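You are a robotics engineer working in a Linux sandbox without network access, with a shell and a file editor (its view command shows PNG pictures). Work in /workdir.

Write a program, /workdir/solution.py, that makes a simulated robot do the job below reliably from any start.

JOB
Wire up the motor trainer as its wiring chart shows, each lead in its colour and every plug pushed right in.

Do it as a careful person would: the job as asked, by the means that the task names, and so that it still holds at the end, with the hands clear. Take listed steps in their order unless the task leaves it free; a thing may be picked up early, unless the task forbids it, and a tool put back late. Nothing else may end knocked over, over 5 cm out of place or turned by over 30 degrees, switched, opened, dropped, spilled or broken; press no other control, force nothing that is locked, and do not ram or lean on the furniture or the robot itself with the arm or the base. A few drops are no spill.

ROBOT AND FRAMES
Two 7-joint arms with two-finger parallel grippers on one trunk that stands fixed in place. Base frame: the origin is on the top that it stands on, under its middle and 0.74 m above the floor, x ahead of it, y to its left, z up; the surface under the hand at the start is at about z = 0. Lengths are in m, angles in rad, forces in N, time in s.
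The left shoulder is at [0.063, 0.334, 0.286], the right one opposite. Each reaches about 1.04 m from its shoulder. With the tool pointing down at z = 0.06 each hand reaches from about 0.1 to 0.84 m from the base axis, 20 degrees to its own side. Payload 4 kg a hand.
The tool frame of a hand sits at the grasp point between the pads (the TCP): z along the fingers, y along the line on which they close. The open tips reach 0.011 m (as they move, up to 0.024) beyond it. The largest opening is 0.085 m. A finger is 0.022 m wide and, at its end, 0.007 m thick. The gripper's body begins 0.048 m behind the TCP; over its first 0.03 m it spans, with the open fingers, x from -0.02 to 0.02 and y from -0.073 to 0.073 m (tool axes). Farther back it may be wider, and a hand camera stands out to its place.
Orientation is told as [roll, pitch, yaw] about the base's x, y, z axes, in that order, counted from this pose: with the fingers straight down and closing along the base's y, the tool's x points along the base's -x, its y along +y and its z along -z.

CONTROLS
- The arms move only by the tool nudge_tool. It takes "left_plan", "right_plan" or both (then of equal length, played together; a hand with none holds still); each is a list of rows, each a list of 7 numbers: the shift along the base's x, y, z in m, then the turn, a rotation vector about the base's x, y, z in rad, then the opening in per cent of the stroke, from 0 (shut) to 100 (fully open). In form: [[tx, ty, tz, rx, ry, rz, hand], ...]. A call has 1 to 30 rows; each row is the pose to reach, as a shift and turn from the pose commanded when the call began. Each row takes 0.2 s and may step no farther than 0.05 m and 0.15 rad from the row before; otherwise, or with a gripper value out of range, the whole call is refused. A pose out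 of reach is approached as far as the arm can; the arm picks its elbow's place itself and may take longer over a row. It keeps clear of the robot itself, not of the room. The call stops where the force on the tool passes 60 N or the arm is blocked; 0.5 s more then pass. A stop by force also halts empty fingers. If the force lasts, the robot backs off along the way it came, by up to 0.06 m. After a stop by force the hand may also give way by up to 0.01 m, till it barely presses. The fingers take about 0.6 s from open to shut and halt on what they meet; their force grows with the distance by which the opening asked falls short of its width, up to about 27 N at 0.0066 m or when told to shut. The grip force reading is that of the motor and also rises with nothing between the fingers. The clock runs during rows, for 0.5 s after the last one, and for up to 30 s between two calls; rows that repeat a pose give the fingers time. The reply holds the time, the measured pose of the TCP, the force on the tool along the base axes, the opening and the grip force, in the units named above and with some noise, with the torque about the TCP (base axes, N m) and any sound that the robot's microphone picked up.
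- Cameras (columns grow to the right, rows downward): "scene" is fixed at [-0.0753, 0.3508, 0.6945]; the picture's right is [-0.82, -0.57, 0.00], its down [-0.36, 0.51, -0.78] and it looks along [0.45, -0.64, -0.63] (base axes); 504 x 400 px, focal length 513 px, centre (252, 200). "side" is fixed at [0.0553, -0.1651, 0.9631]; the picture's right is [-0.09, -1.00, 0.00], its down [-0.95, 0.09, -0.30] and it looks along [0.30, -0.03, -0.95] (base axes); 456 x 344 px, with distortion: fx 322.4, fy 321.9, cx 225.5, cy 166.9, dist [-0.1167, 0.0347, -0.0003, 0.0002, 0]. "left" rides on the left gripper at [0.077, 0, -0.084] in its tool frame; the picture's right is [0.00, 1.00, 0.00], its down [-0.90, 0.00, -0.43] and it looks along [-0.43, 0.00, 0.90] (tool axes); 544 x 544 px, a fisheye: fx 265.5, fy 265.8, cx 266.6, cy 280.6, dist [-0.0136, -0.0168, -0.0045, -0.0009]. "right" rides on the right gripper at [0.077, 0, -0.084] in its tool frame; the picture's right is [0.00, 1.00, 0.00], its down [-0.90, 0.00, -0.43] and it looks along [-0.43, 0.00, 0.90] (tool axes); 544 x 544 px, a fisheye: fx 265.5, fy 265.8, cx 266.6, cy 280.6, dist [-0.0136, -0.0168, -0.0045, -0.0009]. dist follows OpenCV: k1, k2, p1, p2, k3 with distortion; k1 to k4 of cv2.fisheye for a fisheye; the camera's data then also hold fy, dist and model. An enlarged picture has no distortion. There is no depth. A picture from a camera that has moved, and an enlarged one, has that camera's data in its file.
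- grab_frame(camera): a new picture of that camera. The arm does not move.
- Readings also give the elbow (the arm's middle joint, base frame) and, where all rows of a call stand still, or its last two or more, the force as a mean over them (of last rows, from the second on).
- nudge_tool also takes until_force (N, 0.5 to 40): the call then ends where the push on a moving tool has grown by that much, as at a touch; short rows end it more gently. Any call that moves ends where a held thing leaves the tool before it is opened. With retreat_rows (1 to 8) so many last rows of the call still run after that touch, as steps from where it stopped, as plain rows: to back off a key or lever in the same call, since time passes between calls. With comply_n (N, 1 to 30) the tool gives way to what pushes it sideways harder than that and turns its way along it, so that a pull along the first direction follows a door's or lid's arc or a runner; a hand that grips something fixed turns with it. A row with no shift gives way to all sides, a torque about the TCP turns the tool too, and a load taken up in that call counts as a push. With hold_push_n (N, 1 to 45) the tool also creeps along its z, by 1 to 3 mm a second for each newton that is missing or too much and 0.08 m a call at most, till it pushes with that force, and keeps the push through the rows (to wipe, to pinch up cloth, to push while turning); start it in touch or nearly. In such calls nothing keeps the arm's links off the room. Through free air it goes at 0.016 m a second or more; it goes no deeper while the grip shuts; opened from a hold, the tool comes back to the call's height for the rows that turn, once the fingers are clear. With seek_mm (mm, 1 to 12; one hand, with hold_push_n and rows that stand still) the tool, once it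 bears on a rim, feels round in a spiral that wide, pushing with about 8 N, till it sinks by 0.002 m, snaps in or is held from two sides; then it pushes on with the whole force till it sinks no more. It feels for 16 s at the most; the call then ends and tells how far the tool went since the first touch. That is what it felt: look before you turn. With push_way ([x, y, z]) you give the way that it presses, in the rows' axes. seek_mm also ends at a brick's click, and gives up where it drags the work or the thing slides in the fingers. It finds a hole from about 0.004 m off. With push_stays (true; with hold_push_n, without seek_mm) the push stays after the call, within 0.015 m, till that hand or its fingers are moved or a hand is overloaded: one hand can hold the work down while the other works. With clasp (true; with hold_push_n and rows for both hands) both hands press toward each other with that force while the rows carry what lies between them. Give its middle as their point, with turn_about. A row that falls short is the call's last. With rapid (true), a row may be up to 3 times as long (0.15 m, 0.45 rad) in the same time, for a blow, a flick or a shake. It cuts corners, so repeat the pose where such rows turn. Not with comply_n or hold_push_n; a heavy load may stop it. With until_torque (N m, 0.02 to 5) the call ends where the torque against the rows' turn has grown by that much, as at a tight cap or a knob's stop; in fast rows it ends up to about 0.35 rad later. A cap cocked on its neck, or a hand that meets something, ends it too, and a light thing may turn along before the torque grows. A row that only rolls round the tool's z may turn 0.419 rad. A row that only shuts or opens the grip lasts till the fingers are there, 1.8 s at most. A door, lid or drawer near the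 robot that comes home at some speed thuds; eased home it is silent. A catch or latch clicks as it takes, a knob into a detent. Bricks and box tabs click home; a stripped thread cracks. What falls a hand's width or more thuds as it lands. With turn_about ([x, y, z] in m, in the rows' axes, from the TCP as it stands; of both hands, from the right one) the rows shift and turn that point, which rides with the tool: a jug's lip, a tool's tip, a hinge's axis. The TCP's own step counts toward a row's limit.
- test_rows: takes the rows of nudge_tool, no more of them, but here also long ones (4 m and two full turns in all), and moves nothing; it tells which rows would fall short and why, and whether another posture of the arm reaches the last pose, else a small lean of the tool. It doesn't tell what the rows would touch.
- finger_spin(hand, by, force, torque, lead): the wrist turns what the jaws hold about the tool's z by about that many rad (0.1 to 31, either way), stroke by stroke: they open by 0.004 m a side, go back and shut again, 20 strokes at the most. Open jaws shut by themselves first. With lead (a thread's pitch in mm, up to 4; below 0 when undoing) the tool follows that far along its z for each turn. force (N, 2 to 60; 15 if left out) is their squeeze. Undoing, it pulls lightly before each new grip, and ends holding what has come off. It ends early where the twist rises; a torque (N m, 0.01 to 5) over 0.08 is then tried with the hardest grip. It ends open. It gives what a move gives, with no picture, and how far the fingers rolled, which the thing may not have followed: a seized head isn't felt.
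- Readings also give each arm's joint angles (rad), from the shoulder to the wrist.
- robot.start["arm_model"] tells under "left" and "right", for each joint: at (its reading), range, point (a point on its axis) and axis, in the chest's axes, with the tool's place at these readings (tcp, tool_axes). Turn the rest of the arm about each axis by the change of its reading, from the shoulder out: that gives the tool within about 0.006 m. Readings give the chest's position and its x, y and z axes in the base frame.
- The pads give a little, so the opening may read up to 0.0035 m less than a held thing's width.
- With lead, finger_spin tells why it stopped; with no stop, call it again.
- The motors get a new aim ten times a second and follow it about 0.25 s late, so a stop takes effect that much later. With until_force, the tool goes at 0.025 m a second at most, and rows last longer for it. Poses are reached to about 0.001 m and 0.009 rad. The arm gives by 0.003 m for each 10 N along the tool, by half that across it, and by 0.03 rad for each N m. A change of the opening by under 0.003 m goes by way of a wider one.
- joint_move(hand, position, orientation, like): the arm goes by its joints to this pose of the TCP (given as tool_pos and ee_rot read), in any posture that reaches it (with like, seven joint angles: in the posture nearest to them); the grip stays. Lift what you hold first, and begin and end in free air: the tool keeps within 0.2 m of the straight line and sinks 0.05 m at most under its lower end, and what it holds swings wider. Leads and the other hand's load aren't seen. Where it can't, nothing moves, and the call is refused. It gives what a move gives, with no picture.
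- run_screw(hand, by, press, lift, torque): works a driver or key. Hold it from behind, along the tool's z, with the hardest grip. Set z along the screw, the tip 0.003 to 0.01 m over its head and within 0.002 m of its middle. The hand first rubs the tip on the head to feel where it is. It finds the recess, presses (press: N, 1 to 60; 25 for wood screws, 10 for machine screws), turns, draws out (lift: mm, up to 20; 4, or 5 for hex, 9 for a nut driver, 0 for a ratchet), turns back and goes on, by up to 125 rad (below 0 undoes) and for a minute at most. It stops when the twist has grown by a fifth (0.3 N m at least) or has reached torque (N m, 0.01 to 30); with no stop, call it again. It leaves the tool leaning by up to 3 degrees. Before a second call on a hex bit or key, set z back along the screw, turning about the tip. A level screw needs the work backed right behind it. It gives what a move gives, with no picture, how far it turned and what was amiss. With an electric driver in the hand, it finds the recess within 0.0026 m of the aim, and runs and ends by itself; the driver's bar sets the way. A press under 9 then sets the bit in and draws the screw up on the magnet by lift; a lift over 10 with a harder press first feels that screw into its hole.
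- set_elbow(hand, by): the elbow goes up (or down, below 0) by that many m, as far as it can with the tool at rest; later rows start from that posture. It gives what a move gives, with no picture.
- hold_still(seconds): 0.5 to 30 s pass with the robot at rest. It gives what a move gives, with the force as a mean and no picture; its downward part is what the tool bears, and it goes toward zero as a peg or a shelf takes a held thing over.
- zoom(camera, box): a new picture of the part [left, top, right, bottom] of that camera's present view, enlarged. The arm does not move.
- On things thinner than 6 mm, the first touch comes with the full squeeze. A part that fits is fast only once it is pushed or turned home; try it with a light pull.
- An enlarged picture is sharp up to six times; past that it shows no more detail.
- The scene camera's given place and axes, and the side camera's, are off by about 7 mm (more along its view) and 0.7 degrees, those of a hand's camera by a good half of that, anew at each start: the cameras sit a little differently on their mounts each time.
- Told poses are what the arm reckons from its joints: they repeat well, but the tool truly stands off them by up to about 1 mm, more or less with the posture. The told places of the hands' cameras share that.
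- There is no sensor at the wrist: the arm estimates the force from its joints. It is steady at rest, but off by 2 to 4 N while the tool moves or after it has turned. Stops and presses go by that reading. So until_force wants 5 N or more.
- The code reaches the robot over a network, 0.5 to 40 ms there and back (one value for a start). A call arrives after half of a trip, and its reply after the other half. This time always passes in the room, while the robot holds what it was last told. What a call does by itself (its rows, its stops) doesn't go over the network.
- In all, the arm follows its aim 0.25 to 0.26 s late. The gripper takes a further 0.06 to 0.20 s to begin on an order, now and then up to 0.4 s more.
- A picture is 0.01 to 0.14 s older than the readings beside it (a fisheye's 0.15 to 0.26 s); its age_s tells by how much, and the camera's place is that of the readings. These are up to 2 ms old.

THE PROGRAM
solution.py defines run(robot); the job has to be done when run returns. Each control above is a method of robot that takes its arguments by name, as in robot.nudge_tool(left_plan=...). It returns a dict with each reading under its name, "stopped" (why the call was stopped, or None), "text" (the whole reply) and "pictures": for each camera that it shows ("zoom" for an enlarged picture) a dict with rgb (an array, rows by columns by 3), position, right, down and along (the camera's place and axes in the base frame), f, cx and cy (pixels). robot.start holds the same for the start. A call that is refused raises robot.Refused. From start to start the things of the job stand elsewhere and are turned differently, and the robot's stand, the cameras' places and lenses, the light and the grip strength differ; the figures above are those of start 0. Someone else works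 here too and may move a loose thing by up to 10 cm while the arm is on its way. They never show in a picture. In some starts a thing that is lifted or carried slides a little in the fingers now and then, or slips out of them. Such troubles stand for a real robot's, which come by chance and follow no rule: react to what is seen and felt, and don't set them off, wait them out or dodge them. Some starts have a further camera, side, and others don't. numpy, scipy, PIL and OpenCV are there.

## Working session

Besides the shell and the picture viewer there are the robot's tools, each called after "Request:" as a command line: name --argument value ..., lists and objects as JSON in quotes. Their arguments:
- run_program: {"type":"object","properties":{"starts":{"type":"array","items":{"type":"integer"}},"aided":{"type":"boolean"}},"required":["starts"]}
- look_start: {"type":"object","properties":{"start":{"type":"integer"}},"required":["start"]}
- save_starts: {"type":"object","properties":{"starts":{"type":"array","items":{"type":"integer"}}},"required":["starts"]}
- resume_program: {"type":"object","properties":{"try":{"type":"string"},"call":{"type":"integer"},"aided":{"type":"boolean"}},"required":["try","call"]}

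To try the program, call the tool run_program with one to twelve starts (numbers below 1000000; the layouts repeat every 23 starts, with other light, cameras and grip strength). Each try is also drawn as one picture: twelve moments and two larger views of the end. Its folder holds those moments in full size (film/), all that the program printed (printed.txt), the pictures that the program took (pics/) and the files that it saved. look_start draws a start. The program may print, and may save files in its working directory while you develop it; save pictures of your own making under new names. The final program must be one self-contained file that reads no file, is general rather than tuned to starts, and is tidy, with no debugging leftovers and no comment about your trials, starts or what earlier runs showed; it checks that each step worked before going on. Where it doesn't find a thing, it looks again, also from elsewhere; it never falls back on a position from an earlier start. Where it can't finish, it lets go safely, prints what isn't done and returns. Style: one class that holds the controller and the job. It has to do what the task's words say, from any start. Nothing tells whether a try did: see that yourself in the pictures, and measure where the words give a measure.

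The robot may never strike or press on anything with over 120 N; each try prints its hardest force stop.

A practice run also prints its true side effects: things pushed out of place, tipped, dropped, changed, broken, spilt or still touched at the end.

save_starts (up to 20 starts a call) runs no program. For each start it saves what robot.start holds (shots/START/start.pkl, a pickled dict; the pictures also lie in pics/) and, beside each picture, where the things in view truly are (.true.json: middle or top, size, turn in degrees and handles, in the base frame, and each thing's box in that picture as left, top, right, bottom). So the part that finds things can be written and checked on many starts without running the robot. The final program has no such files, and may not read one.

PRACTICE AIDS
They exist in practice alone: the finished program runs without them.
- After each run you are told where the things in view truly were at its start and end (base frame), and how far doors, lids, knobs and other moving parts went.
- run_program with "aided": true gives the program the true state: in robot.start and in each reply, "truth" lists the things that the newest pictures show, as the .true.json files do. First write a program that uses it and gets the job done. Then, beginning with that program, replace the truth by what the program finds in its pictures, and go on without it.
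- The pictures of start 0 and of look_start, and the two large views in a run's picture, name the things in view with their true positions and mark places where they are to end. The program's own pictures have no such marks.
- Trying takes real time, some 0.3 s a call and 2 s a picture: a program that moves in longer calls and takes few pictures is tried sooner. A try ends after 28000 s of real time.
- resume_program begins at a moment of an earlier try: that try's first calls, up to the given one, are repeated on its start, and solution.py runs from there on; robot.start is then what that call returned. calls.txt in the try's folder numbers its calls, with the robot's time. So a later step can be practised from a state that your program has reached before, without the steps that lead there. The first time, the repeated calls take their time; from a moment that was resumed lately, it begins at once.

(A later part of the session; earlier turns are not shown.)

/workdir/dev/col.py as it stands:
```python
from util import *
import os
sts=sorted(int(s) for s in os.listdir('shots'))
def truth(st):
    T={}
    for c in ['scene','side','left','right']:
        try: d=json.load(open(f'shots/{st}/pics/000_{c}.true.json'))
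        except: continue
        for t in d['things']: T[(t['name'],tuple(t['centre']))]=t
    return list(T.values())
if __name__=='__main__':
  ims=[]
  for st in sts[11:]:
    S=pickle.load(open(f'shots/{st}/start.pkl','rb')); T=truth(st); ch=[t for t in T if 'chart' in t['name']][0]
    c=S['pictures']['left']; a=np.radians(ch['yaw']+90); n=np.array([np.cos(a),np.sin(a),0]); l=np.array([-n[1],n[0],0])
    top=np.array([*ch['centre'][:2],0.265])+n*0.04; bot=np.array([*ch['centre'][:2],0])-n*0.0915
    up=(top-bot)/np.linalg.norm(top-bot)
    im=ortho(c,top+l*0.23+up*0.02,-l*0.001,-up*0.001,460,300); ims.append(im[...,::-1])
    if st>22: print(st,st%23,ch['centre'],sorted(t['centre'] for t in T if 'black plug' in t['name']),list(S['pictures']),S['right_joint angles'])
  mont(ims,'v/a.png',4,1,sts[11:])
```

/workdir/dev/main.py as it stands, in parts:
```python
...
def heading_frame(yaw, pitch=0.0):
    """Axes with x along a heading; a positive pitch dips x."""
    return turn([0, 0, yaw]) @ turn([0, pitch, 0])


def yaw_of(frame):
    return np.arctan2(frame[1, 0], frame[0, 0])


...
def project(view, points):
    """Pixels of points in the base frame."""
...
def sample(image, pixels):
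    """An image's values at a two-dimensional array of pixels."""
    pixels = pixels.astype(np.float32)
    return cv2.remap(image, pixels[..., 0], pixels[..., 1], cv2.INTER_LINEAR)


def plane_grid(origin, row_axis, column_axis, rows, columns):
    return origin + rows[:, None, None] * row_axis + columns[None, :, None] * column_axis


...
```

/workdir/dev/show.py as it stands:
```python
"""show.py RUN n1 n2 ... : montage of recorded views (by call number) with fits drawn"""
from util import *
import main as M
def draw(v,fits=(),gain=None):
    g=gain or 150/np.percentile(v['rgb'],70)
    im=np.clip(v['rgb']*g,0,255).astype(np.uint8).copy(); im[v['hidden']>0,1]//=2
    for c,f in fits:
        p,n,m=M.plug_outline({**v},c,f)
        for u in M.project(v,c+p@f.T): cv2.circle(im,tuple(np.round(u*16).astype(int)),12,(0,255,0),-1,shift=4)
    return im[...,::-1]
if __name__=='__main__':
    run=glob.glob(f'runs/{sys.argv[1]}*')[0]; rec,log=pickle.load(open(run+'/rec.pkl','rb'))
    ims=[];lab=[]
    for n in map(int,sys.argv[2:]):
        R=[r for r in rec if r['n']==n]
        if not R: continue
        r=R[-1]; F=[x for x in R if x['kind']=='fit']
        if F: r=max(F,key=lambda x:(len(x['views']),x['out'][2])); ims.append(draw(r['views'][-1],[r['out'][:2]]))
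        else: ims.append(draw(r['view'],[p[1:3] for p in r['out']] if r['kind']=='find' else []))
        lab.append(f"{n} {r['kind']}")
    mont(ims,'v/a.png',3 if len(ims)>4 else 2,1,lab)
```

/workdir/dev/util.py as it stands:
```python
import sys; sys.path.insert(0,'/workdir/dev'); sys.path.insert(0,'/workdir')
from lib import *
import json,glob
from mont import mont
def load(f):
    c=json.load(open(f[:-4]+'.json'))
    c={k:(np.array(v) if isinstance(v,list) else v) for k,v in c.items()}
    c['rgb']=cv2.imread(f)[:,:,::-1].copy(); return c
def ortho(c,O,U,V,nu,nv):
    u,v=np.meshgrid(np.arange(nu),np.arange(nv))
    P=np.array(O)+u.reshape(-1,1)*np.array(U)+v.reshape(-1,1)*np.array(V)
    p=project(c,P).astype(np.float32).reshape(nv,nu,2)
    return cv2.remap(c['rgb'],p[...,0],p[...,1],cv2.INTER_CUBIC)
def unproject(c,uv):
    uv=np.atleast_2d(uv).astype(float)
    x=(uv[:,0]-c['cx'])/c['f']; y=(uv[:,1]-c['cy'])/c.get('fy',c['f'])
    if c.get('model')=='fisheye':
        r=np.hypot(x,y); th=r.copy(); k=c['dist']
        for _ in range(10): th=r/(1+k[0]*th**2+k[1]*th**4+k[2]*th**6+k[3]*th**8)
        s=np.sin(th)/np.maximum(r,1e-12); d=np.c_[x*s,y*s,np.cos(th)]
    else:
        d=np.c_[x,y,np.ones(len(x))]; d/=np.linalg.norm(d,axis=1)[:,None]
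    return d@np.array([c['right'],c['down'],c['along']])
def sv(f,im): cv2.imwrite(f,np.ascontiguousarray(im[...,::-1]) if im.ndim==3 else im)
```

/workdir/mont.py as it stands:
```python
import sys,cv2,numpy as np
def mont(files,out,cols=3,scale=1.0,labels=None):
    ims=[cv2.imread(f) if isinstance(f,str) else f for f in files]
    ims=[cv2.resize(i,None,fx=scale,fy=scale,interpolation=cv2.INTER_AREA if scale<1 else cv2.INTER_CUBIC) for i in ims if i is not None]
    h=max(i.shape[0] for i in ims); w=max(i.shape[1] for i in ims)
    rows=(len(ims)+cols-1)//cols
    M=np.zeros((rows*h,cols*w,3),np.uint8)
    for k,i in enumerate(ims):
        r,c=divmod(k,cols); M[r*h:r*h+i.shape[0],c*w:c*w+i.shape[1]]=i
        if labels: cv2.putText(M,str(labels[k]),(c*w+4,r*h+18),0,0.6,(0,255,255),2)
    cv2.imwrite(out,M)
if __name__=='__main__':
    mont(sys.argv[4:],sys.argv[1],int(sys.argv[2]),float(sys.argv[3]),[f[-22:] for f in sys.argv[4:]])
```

View /workdir/v/a.png

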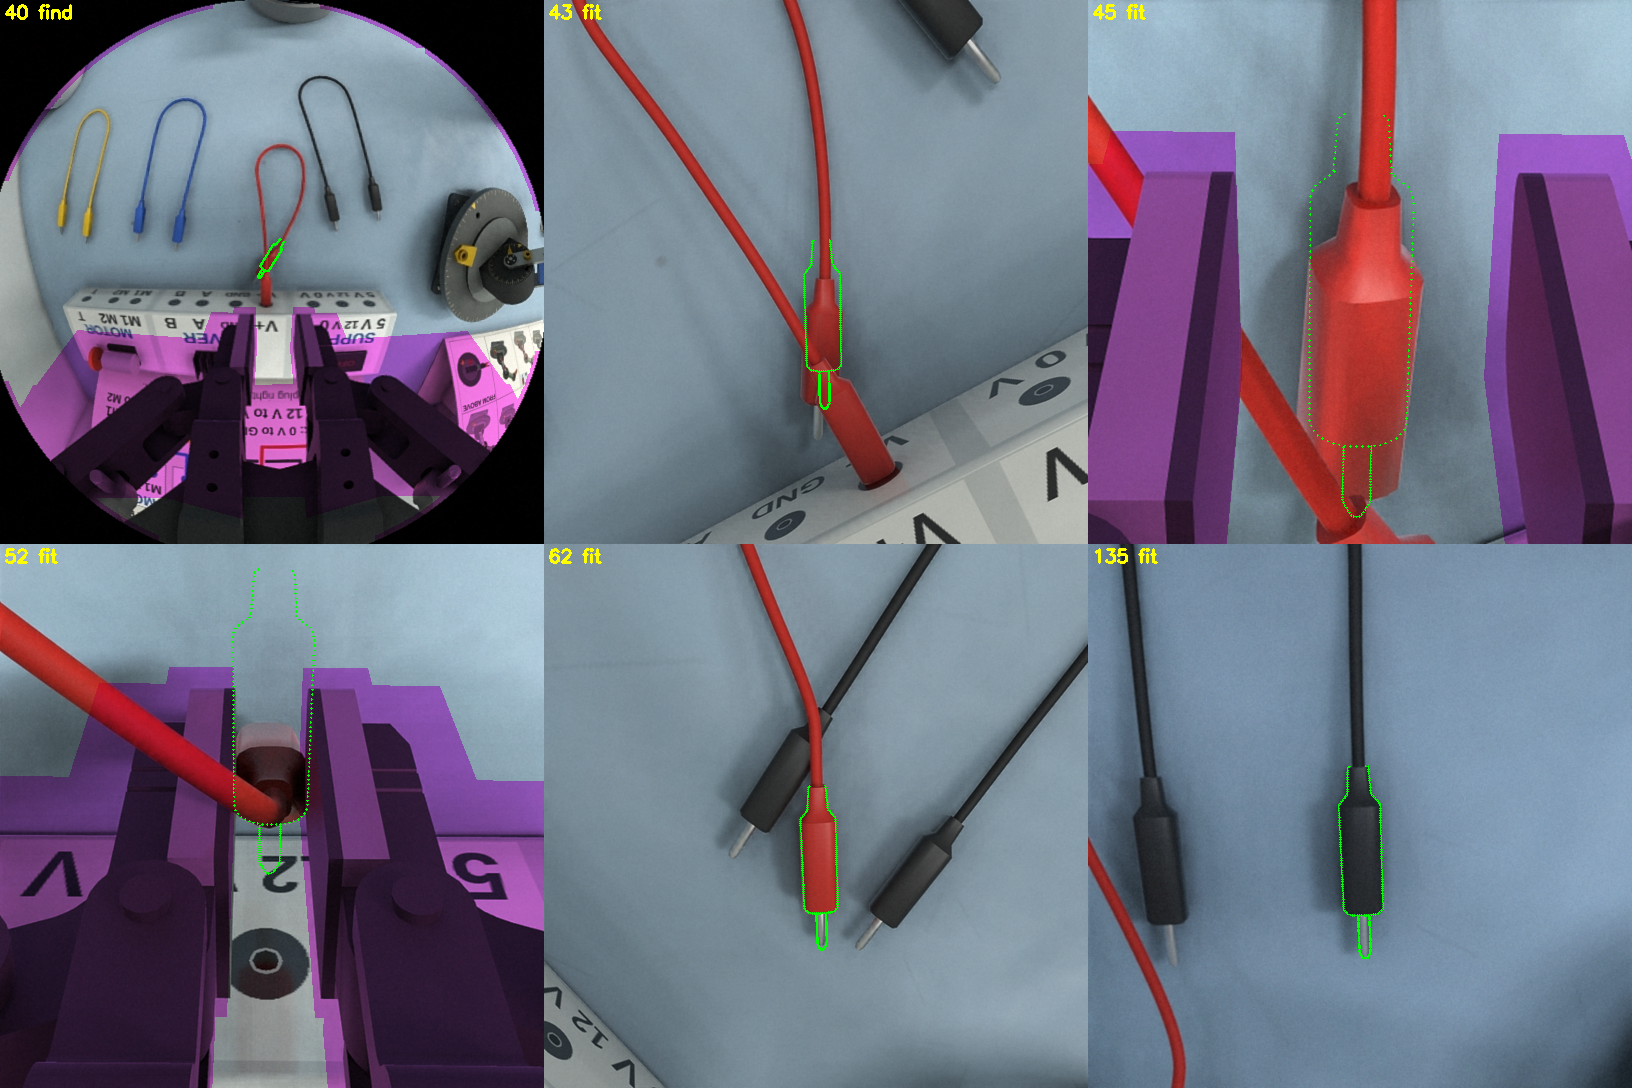

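```bash
cd /workdir && cat > dev/lay.py <<'E'
from col import *
import main as M
S=pickle.load(open('shots/0/start.pkl','rb'))
print(S['arm_model']['left']['range'])
ims=[]
for st in sts[:23]:
    T=truth(st); tt=[t for t in T if 'turntable' in t['name']]; ch=[t for t in T if 'chart' in t['name']][0]
    o=np.array(tt[0]['centre'][:2])+[0.07,-0.379] if tt else None
    cl=[t for t in T if 'claw' in t['name'] or 'forearm' in t['name']]
    s=f"{st:2d} o {np.round(o,3) if o is not None else None} chart {np.round(np.array(ch['centre'][:2])-o,3)} "
    for c in ('black','red','blue','yellow'):
        P={tuple(np.round(t['centre'],2)):t for t in T if t['name']==c+' plug'}
        P=sorted(P.values(),key=lambda t:-t['centre'][1])
        s+=f"| {c[:3]} "+' '.join(f"({(t['centre'][0]-o[0])*1000:.0f},{(t['centre'][1]-o[1])*1000:.0f})" for t in P)+f" {P[0]['yaw']+90:.0f} "
    print(s, [np.round(np.array(t['centre'])-[*o,0],2).tolist() for t in cl[:1]])
E
python3 dev/lay.py
```

```text
[[-3.05433, 3.05433], [-2.19911, 2.19911], [-3.05433, 3.05433], [0.03491, 2.53073], [-3.05433, 3.05433], [-2.04204, 2.04204], [-3.05433, 3.05433]]
 0 o [ 0.445 -0.145] chart [0.202 0.   ] | bla (-88,195) (-79,141) 10 | red (-118,82) (-95,32) 26 | blu (-59,-30) (-67,-84) -7 | yel (-78,-196) (-54,-244) 27  [[-0.13, 0.45, 0.16]]
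 1 o [ 0.395 -0.095] chart [0.202 0.   ] | bla (-121,191) (-105,139) 17 | red (-47,58) (-52,4) -5 | blu (-80,-39) (-94,-91) -15 | yel (-96,-177) (-114,-228) -20  [[-0.13, 0.45, 0.16]]
 2 o [ 0.345 -0.145] chart [0.195 0.125] | bla (-114,225) (-108,171) 7 | red (-123,78) (-113,45) 16 | blu (-96,-22) (-100,-72) -4 | yel (-50,-170) (-65,-222) -17  []
 3 o [ 0.395 -0.145] chart [0.202 0.   ] | bla (-123,203) (-114,150) 9 | red (-46,101) (-57,49) -12 | blu (-67,-26) (-76,-79) -10 | yel (-105,-158) (-129,-206) -27  []
 4 o [ 0.395 -0.095] chart [0.199 0.002] | bla (-112,178) (-97,127) 16 | red (-49,63) (-55,9) -6 | blu (-95,-40) (-92,-94) 3 | yel (-51,-175) (-60,-228) -9  []
 5 o [ 0.395 -0.095] chart [0.203 0.039] | bla (-52,171) (-46,117) 7 | red (-130,75) (-125,21) 5 | blu (-68,-53) (-67,-107) 2 | yel (-127,-144) (-142,-196) -16  [[-0.13, 0.45, 0.16]]
 6 o [ 0.445 -0.095] chart [0.202 0.   ] | bla (-61,169) (-79,118) -19 | red (-76,75) (-73,21) 4 | blu (-104,-28) (-122,-79) -19 | yel (-55,-145) (-63,-199) -8  [[-0.13, 0.45, 0.16]]
 7 o [ 0.445 -0.145] chart [0.202 0.   ] | bla (-75,176) (-75,122) 0 | red (-104,87) (-101,33) 3 | blu (-104,-29) (-75,-75) 33 | yel (-124,-137) (-151,-181) -30  [[-0.13, 0.45, 0.16]]Traceback (most recent call last):
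  File "/workdir/dev/lay.py", line 10, in <module>
    s=f"{st:2d} o {np.round(o,3) if o is not None else None} chart {np.round(np.array(ch['centre'][:2])-o,3)} "
                                                                             ~~~~~~~~~~~~~~~~~~~~~~~~~~^~
TypeError: unsupported operand type(s) for -: 'float' and 'NoneType'
```

```bash
cd /workdir && python3 - <<'E'
s=open('dev/lay.py').read()
s=s.replace("if tt else None","if tt else np.round(np.array(ch['centre'][:2])-[0.202,0],3)")
s=s.replace("{np.round(o,3) if o is not None else None}","{np.round(o,3)}{'' if tt else '?'}")
open('dev/lay.py','w').write(s)
E
python3 dev/lay.py | tail -16; python3 mont.py v/a.png 4 0.8 shots/{2,7,9,12,13,17,18,20,22,8,14,15}/pics/000_scene.png
```

```text
 7 o [ 0.445 -0.145] chart [0.202 0.   ] | bla (-75,176) (-75,122) 0 | red (-104,87) (-101,33) 3 | blu (-104,-29) (-75,-75) 33 | yel (-124,-137) (-151,-181) -30  [[-0.13, 0.45, 0.16]]
 8 o [ 0.338 -0.096]? chart [0.202 0.   ] | bla (-45,248) (-73,201) -31 | red (-69,78) (-85,26) -17 | blu (-73,-26) (-92,-77) -20 | yel (-64,-181) (-40,-230) 26  []
 9 o [ 0.395 -0.095] chart [0.202 0.   ] | bla (-146,157) (-145,103) 1 | red (-71,124) (-78,70) -8 | blu (-66,34) (-75,-19) -10 | yel (-66,-126) (-93,-173) -30  []
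10 o [ 0.395 -0.195] chart [ 0.199 -0.004] | bla (-61,190) (-80,139) -20 | red (-128,80) (-107,31) 24 | blu (-51,-47) (-45,-101) 7 | yel (-91,-152) (-73,-203) 19  [[-0.13, 0.45, 0.16]]
11 o [ 0.345 -0.095] chart [0.202 0.   ] | bla (-55,239) (-55,185) 0 | red (-63,59) (-93,14) -34 | blu (-91,-44) (-95,-98) -4 | yel (-97,-183) (-70,-230) 30  []
12 o [ 0.395 -0.095] chart [ 0.204 -0.004] | bla (-77,210) (-48,164) 33 | red (-97,113) (-94,59) 4 | blu (-72,1) (-92,-50) -21 | yel (-115,-149) (-105,-202) 11  [[-0.13, 0.45, 0.16]]
13 o [ 0.395 -0.095] chart [0.204 0.009] | bla (-107,224) (-116,171) -10 | red (-46,160) (-51,107) -5 | blu (-91,-3) (-101,-56) -11 | yel (-87,-115) (-93,-169) -6  []
14 o [ 0.395 -0.095] chart [ 0.194 -0.004] | bla (-135,171) (-132,117) 3 | red (-103,57) (-96,4) 7 | blu (-65,-35) (-60,-89) 5 | yel (-97,-175) (-76,-225) 23  [[-0.13, 0.45, 0.16]]
15 o [ 0.395 -0.095] chart [ 0.209 -0.012] | bla (-92,206) (-105,153) -14 | red (-107,110) (-104,56) 3 | blu (-101,-13) (-117,-64) -18 | yel (-128,-128) (-109,-179) 21  []
16 o [ 0.395 -0.095] chart [0.202 0.   ] | bla (-83,233) (-103,183) -22 | red (-111,111) (-112,57) -1 | blu (-40,-38) (-70,-83) -33 | yel (-160,-62) (-175,-114) -16  [[-0.13, 0.45, 0.16]]
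17 o [ 0.445 -0.095] chart [0.202 0.   ] | bla (-104,179) (-110,125) -6 | red (-101,74) (-94,21) 14 | blu (-100,-26) (-111,-79) -11 | yel (-57,-198) (-85,-244) -32  [[-0.13, 0.45, 0.16]]
18 o [ 0.395 -0.095] chart [0.202 0.   ] | bla (-65,204) (-53,152) 14 | red (-87,70) (-75,20) 21 | blu (-89,-29) (-79,-76) 7 | yel (-101,-140) (-85,-192) 16  [[-0.13, 0.45, 0.16]]
19 o [ 0.445 -0.145] chart [0.202 0.003] | bla (-111,193) (-123,140) -13 | red (-108,87) (-131,38) -25 | blu (-100,-24) (-114,-76) -15 | yel (-113,-123) (-140,-170) -30  [[-0.13, 0.45, 0.16]]
20 o [ 0.395 -0.145] chart [0.202 0.   ] | bla (-155,178) (-147,124) 9 | red (-73,163) (-65,110) 9 | blu (-55,46) (-61,-8) -6 | yel (-57,-128) (-53,-182) 5  [[-0.13, 0.45, 0.16]]
21 o [ 0.395 -0.145] chart [0.203 0.024] | bla (-55,246) (-49,193) 7 | red (-114,72) (-117,18) -3 | blu (-94,-24) (-98,-77) -4 | yel (-91,-155) (-81,-208) 11  [[-0.13, 0.45, 0.16]]
22 o [ 0.348 -0.076]? chart [0.202 0.   ] | bla (-87,148) (-92,94) -6 | red (-59,59) (-64,6) -6 | blu (-134,-12) (-133,-66) 2 | yel (-66,-113) (-98,-157) -36  []
```

View /workdir/v/a.png

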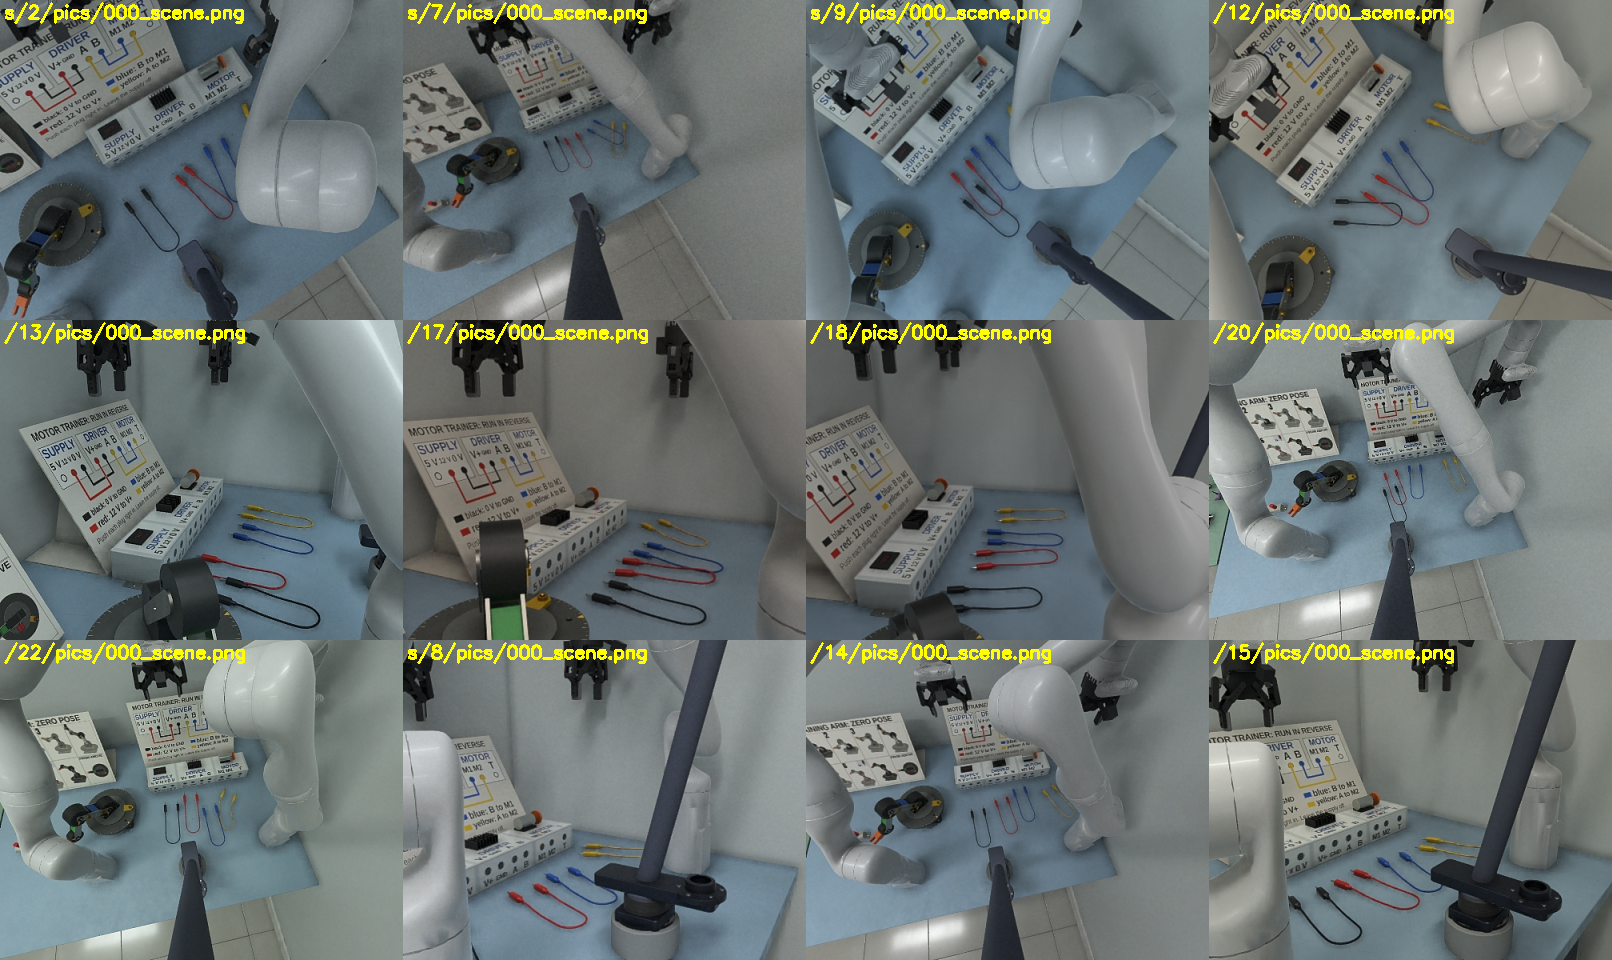

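```bash
cd /workdir && cat > dev/t2.py <<'E'
from show import *
rec,log=pickle.load(open('runs/010_start1/rec.pkl','rb'))
print([(r['n'],r['kind']) for r in rec if r['n']>140 and r['kind']=='find'])
ims=[];lab=[]
for r in rec:
    if r['kind']=='grasp' and r['n'] in (24,43,62):
        c,f,_=r['args']; lv=M.heading_frame(M.yaw_of(f)); v=r['view']
        g=M.plane_grid(c,lv[:,0],lv[:,1],np.arange(-0.065,0.065,0.0005),np.arange(-0.035,0.0351,0.0005))
        im=M.sample(draw(v).copy(),M.project(v,g)); im[r['out']['clutter']>0,1]=255
        ims.append(cv2.resize(np.pad(im,((0,0),(60,59),(0,0))),(544,544))); lab.append(r['n'])
F=[r for r in rec if r['kind']=='find' and r['colour']=='black' and r['n']>145]
for r in F[:3]+F[3:4]+F[6:8]:
    ims.append(draw(r['view'],[p[1:3] for p in r['out']])); lab.append(r['n'])
mont(ims,'v/a.png',3,1,lab)
E
python3 dev/t2.py
```

```text
[(151, 'find'), (155, 'find'), (160, 'find'), (164, 'find'), (169, 'find'), (173, 'find'), (178, 'find'), (182, 'find'), (185, 'find'), (189, 'find'), (194, 'find'), (210, 'find'), (214, 'find'), (218, 'find'), (222, 'find'), (226, 'find')]
```

View /workdir/v/a.png

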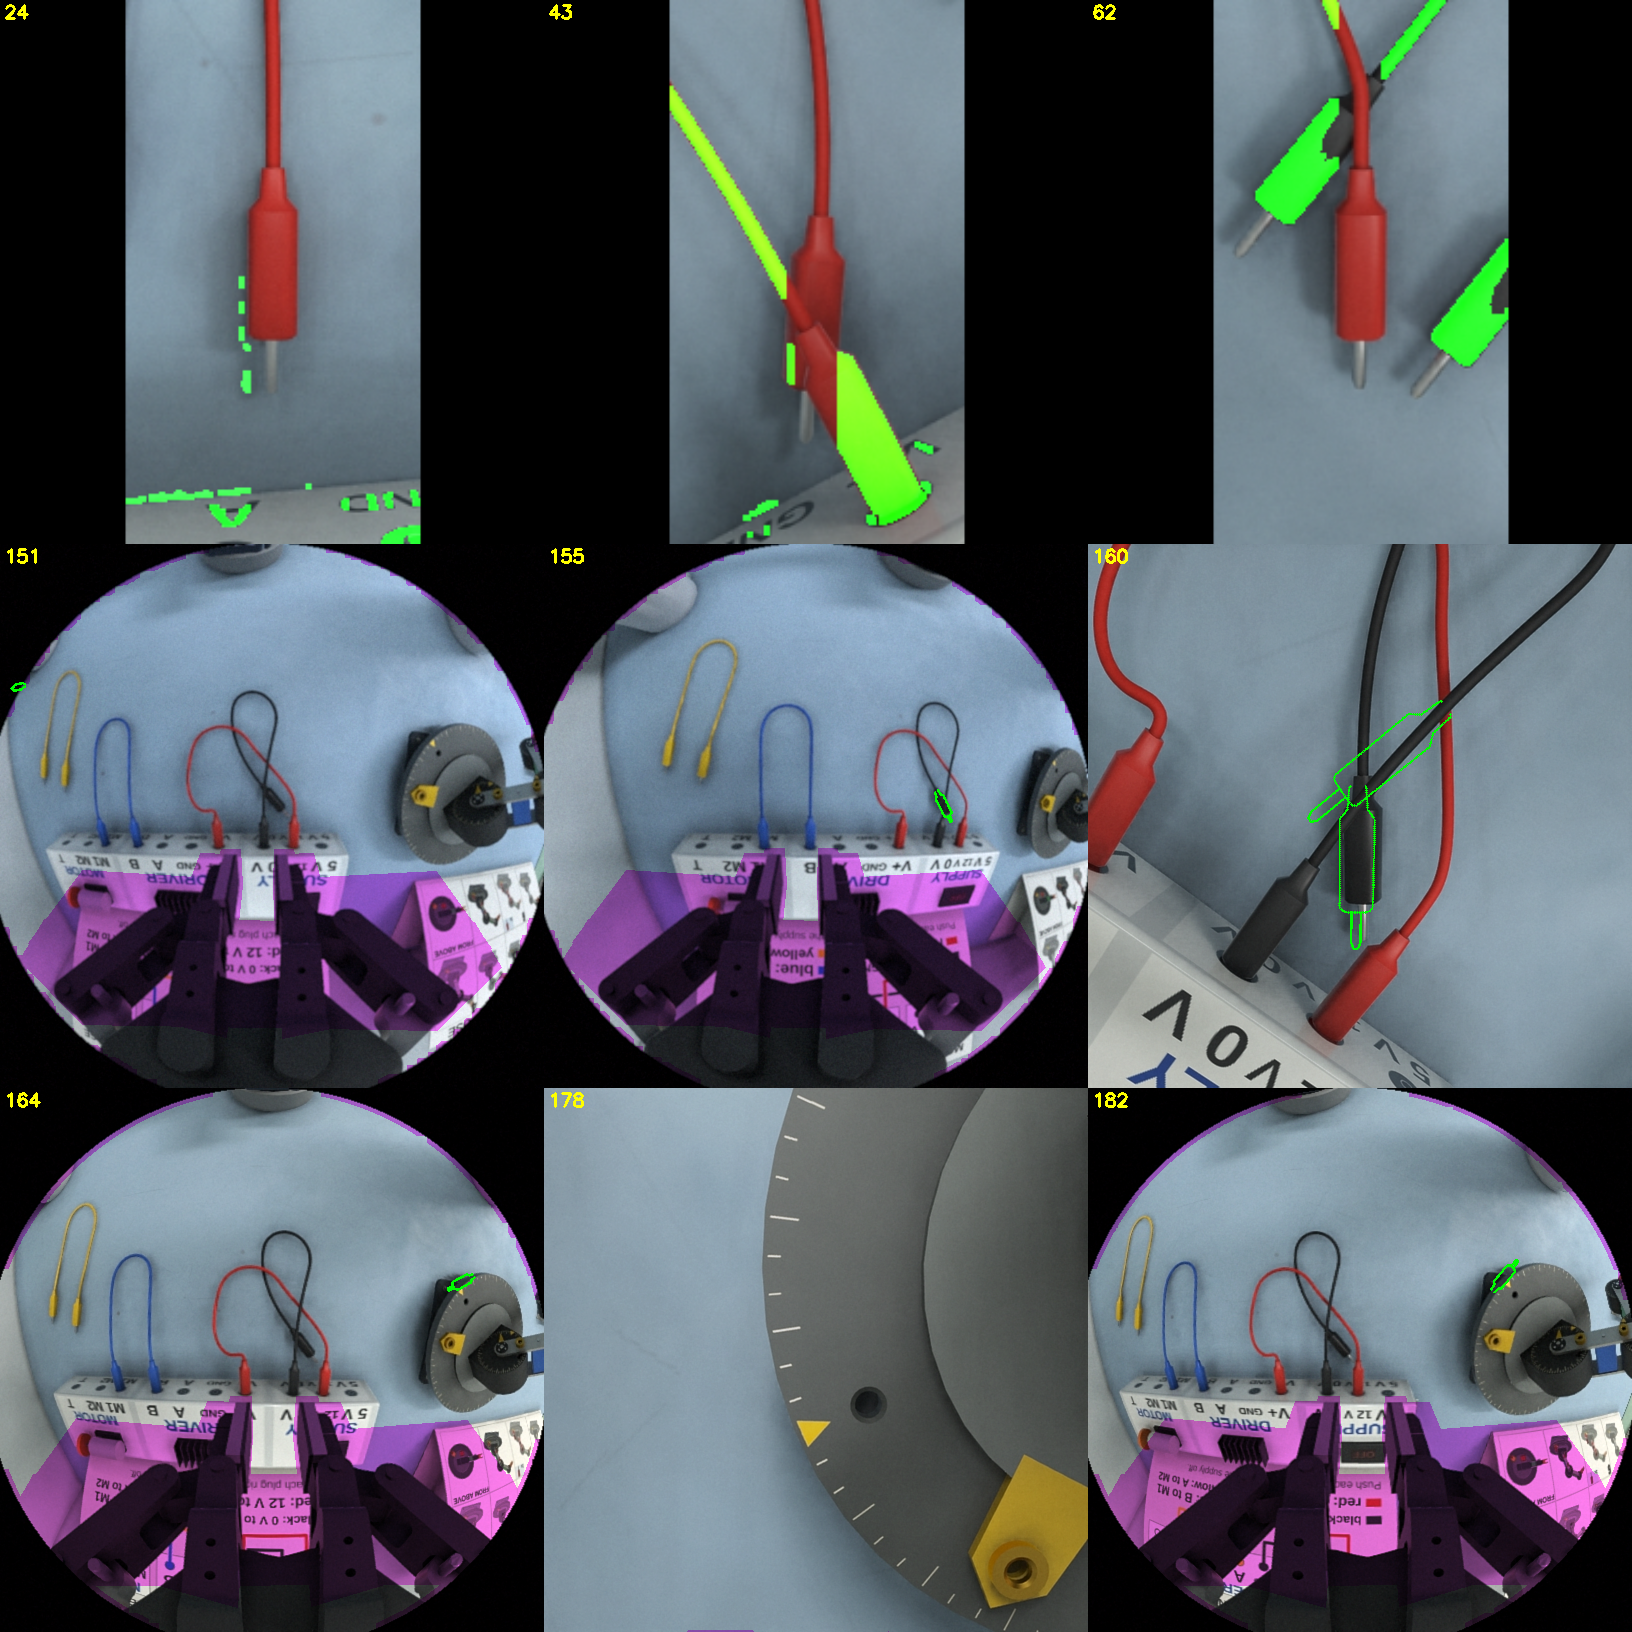

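```bash
cd /workdir && cat > dev/t3.py <<'E'
from show import *
rec,log=pickle.load(open('runs/010_start1/rec.pkl','rb'))
V={r['n']:r['view'] for r in rec if r['kind']=='find'}
ims=[]
for n in (160,164,135,62):
    v=V[n]; L=np.log(cv2.GaussianBlur(v['rgb'].astype(np.float32),(0,0),0.8)+6)-np.log(v['bench']+6); print(n,v['bench'])
    d=-L.mean(2); b=L[...,0]-L[...,2]
    cm=lambda a,lo,hi: cv2.applyColorMap((np.clip((a-lo)/(hi-lo),0,1)*255).astype(np.uint8),cv2.COLORMAP_TURBO)
    ims+=[cm(d,0,2),cm(b,-0.2,0.6)]
    if n==160:
        for nm,(x,y) in dict(plug=(272,320),seated=(180,385),cable=(275,100),shadow=(235,350),shadow2=(100,340),shadow3=(225,400),bench=(450,300)).items(): print(nm,v['rgb'][y,x],L[y,x].round(2))
mont(ims,'v/a.png',4,0.75)
E
python3 dev/t3.py
```

```text
160 [126.65381 146.20703 158.24414]
plug [39 39 41] [-1.09 -1.21 -1.26]
seated [46 48 48] [-0.91 -1.01 -1.09]
cable [100 116 125] [-0.22 -0.22 -0.23]
shadow [ 99 115 124] [-0.25 -0.25 -0.24]
shadow2 [76 88 96] [-0.48 -0.49 -0.48]
shadow3 [ 89 104 114] [-0.33 -0.32 -0.31]
bench [163 187 199] [0.24 0.23 0.22]
164 [125.5     145.82031 157.89844]
135 [118.515625 143.34277  167.12695 ]
62 [120.546875 138.46875  149.98535 ]
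```

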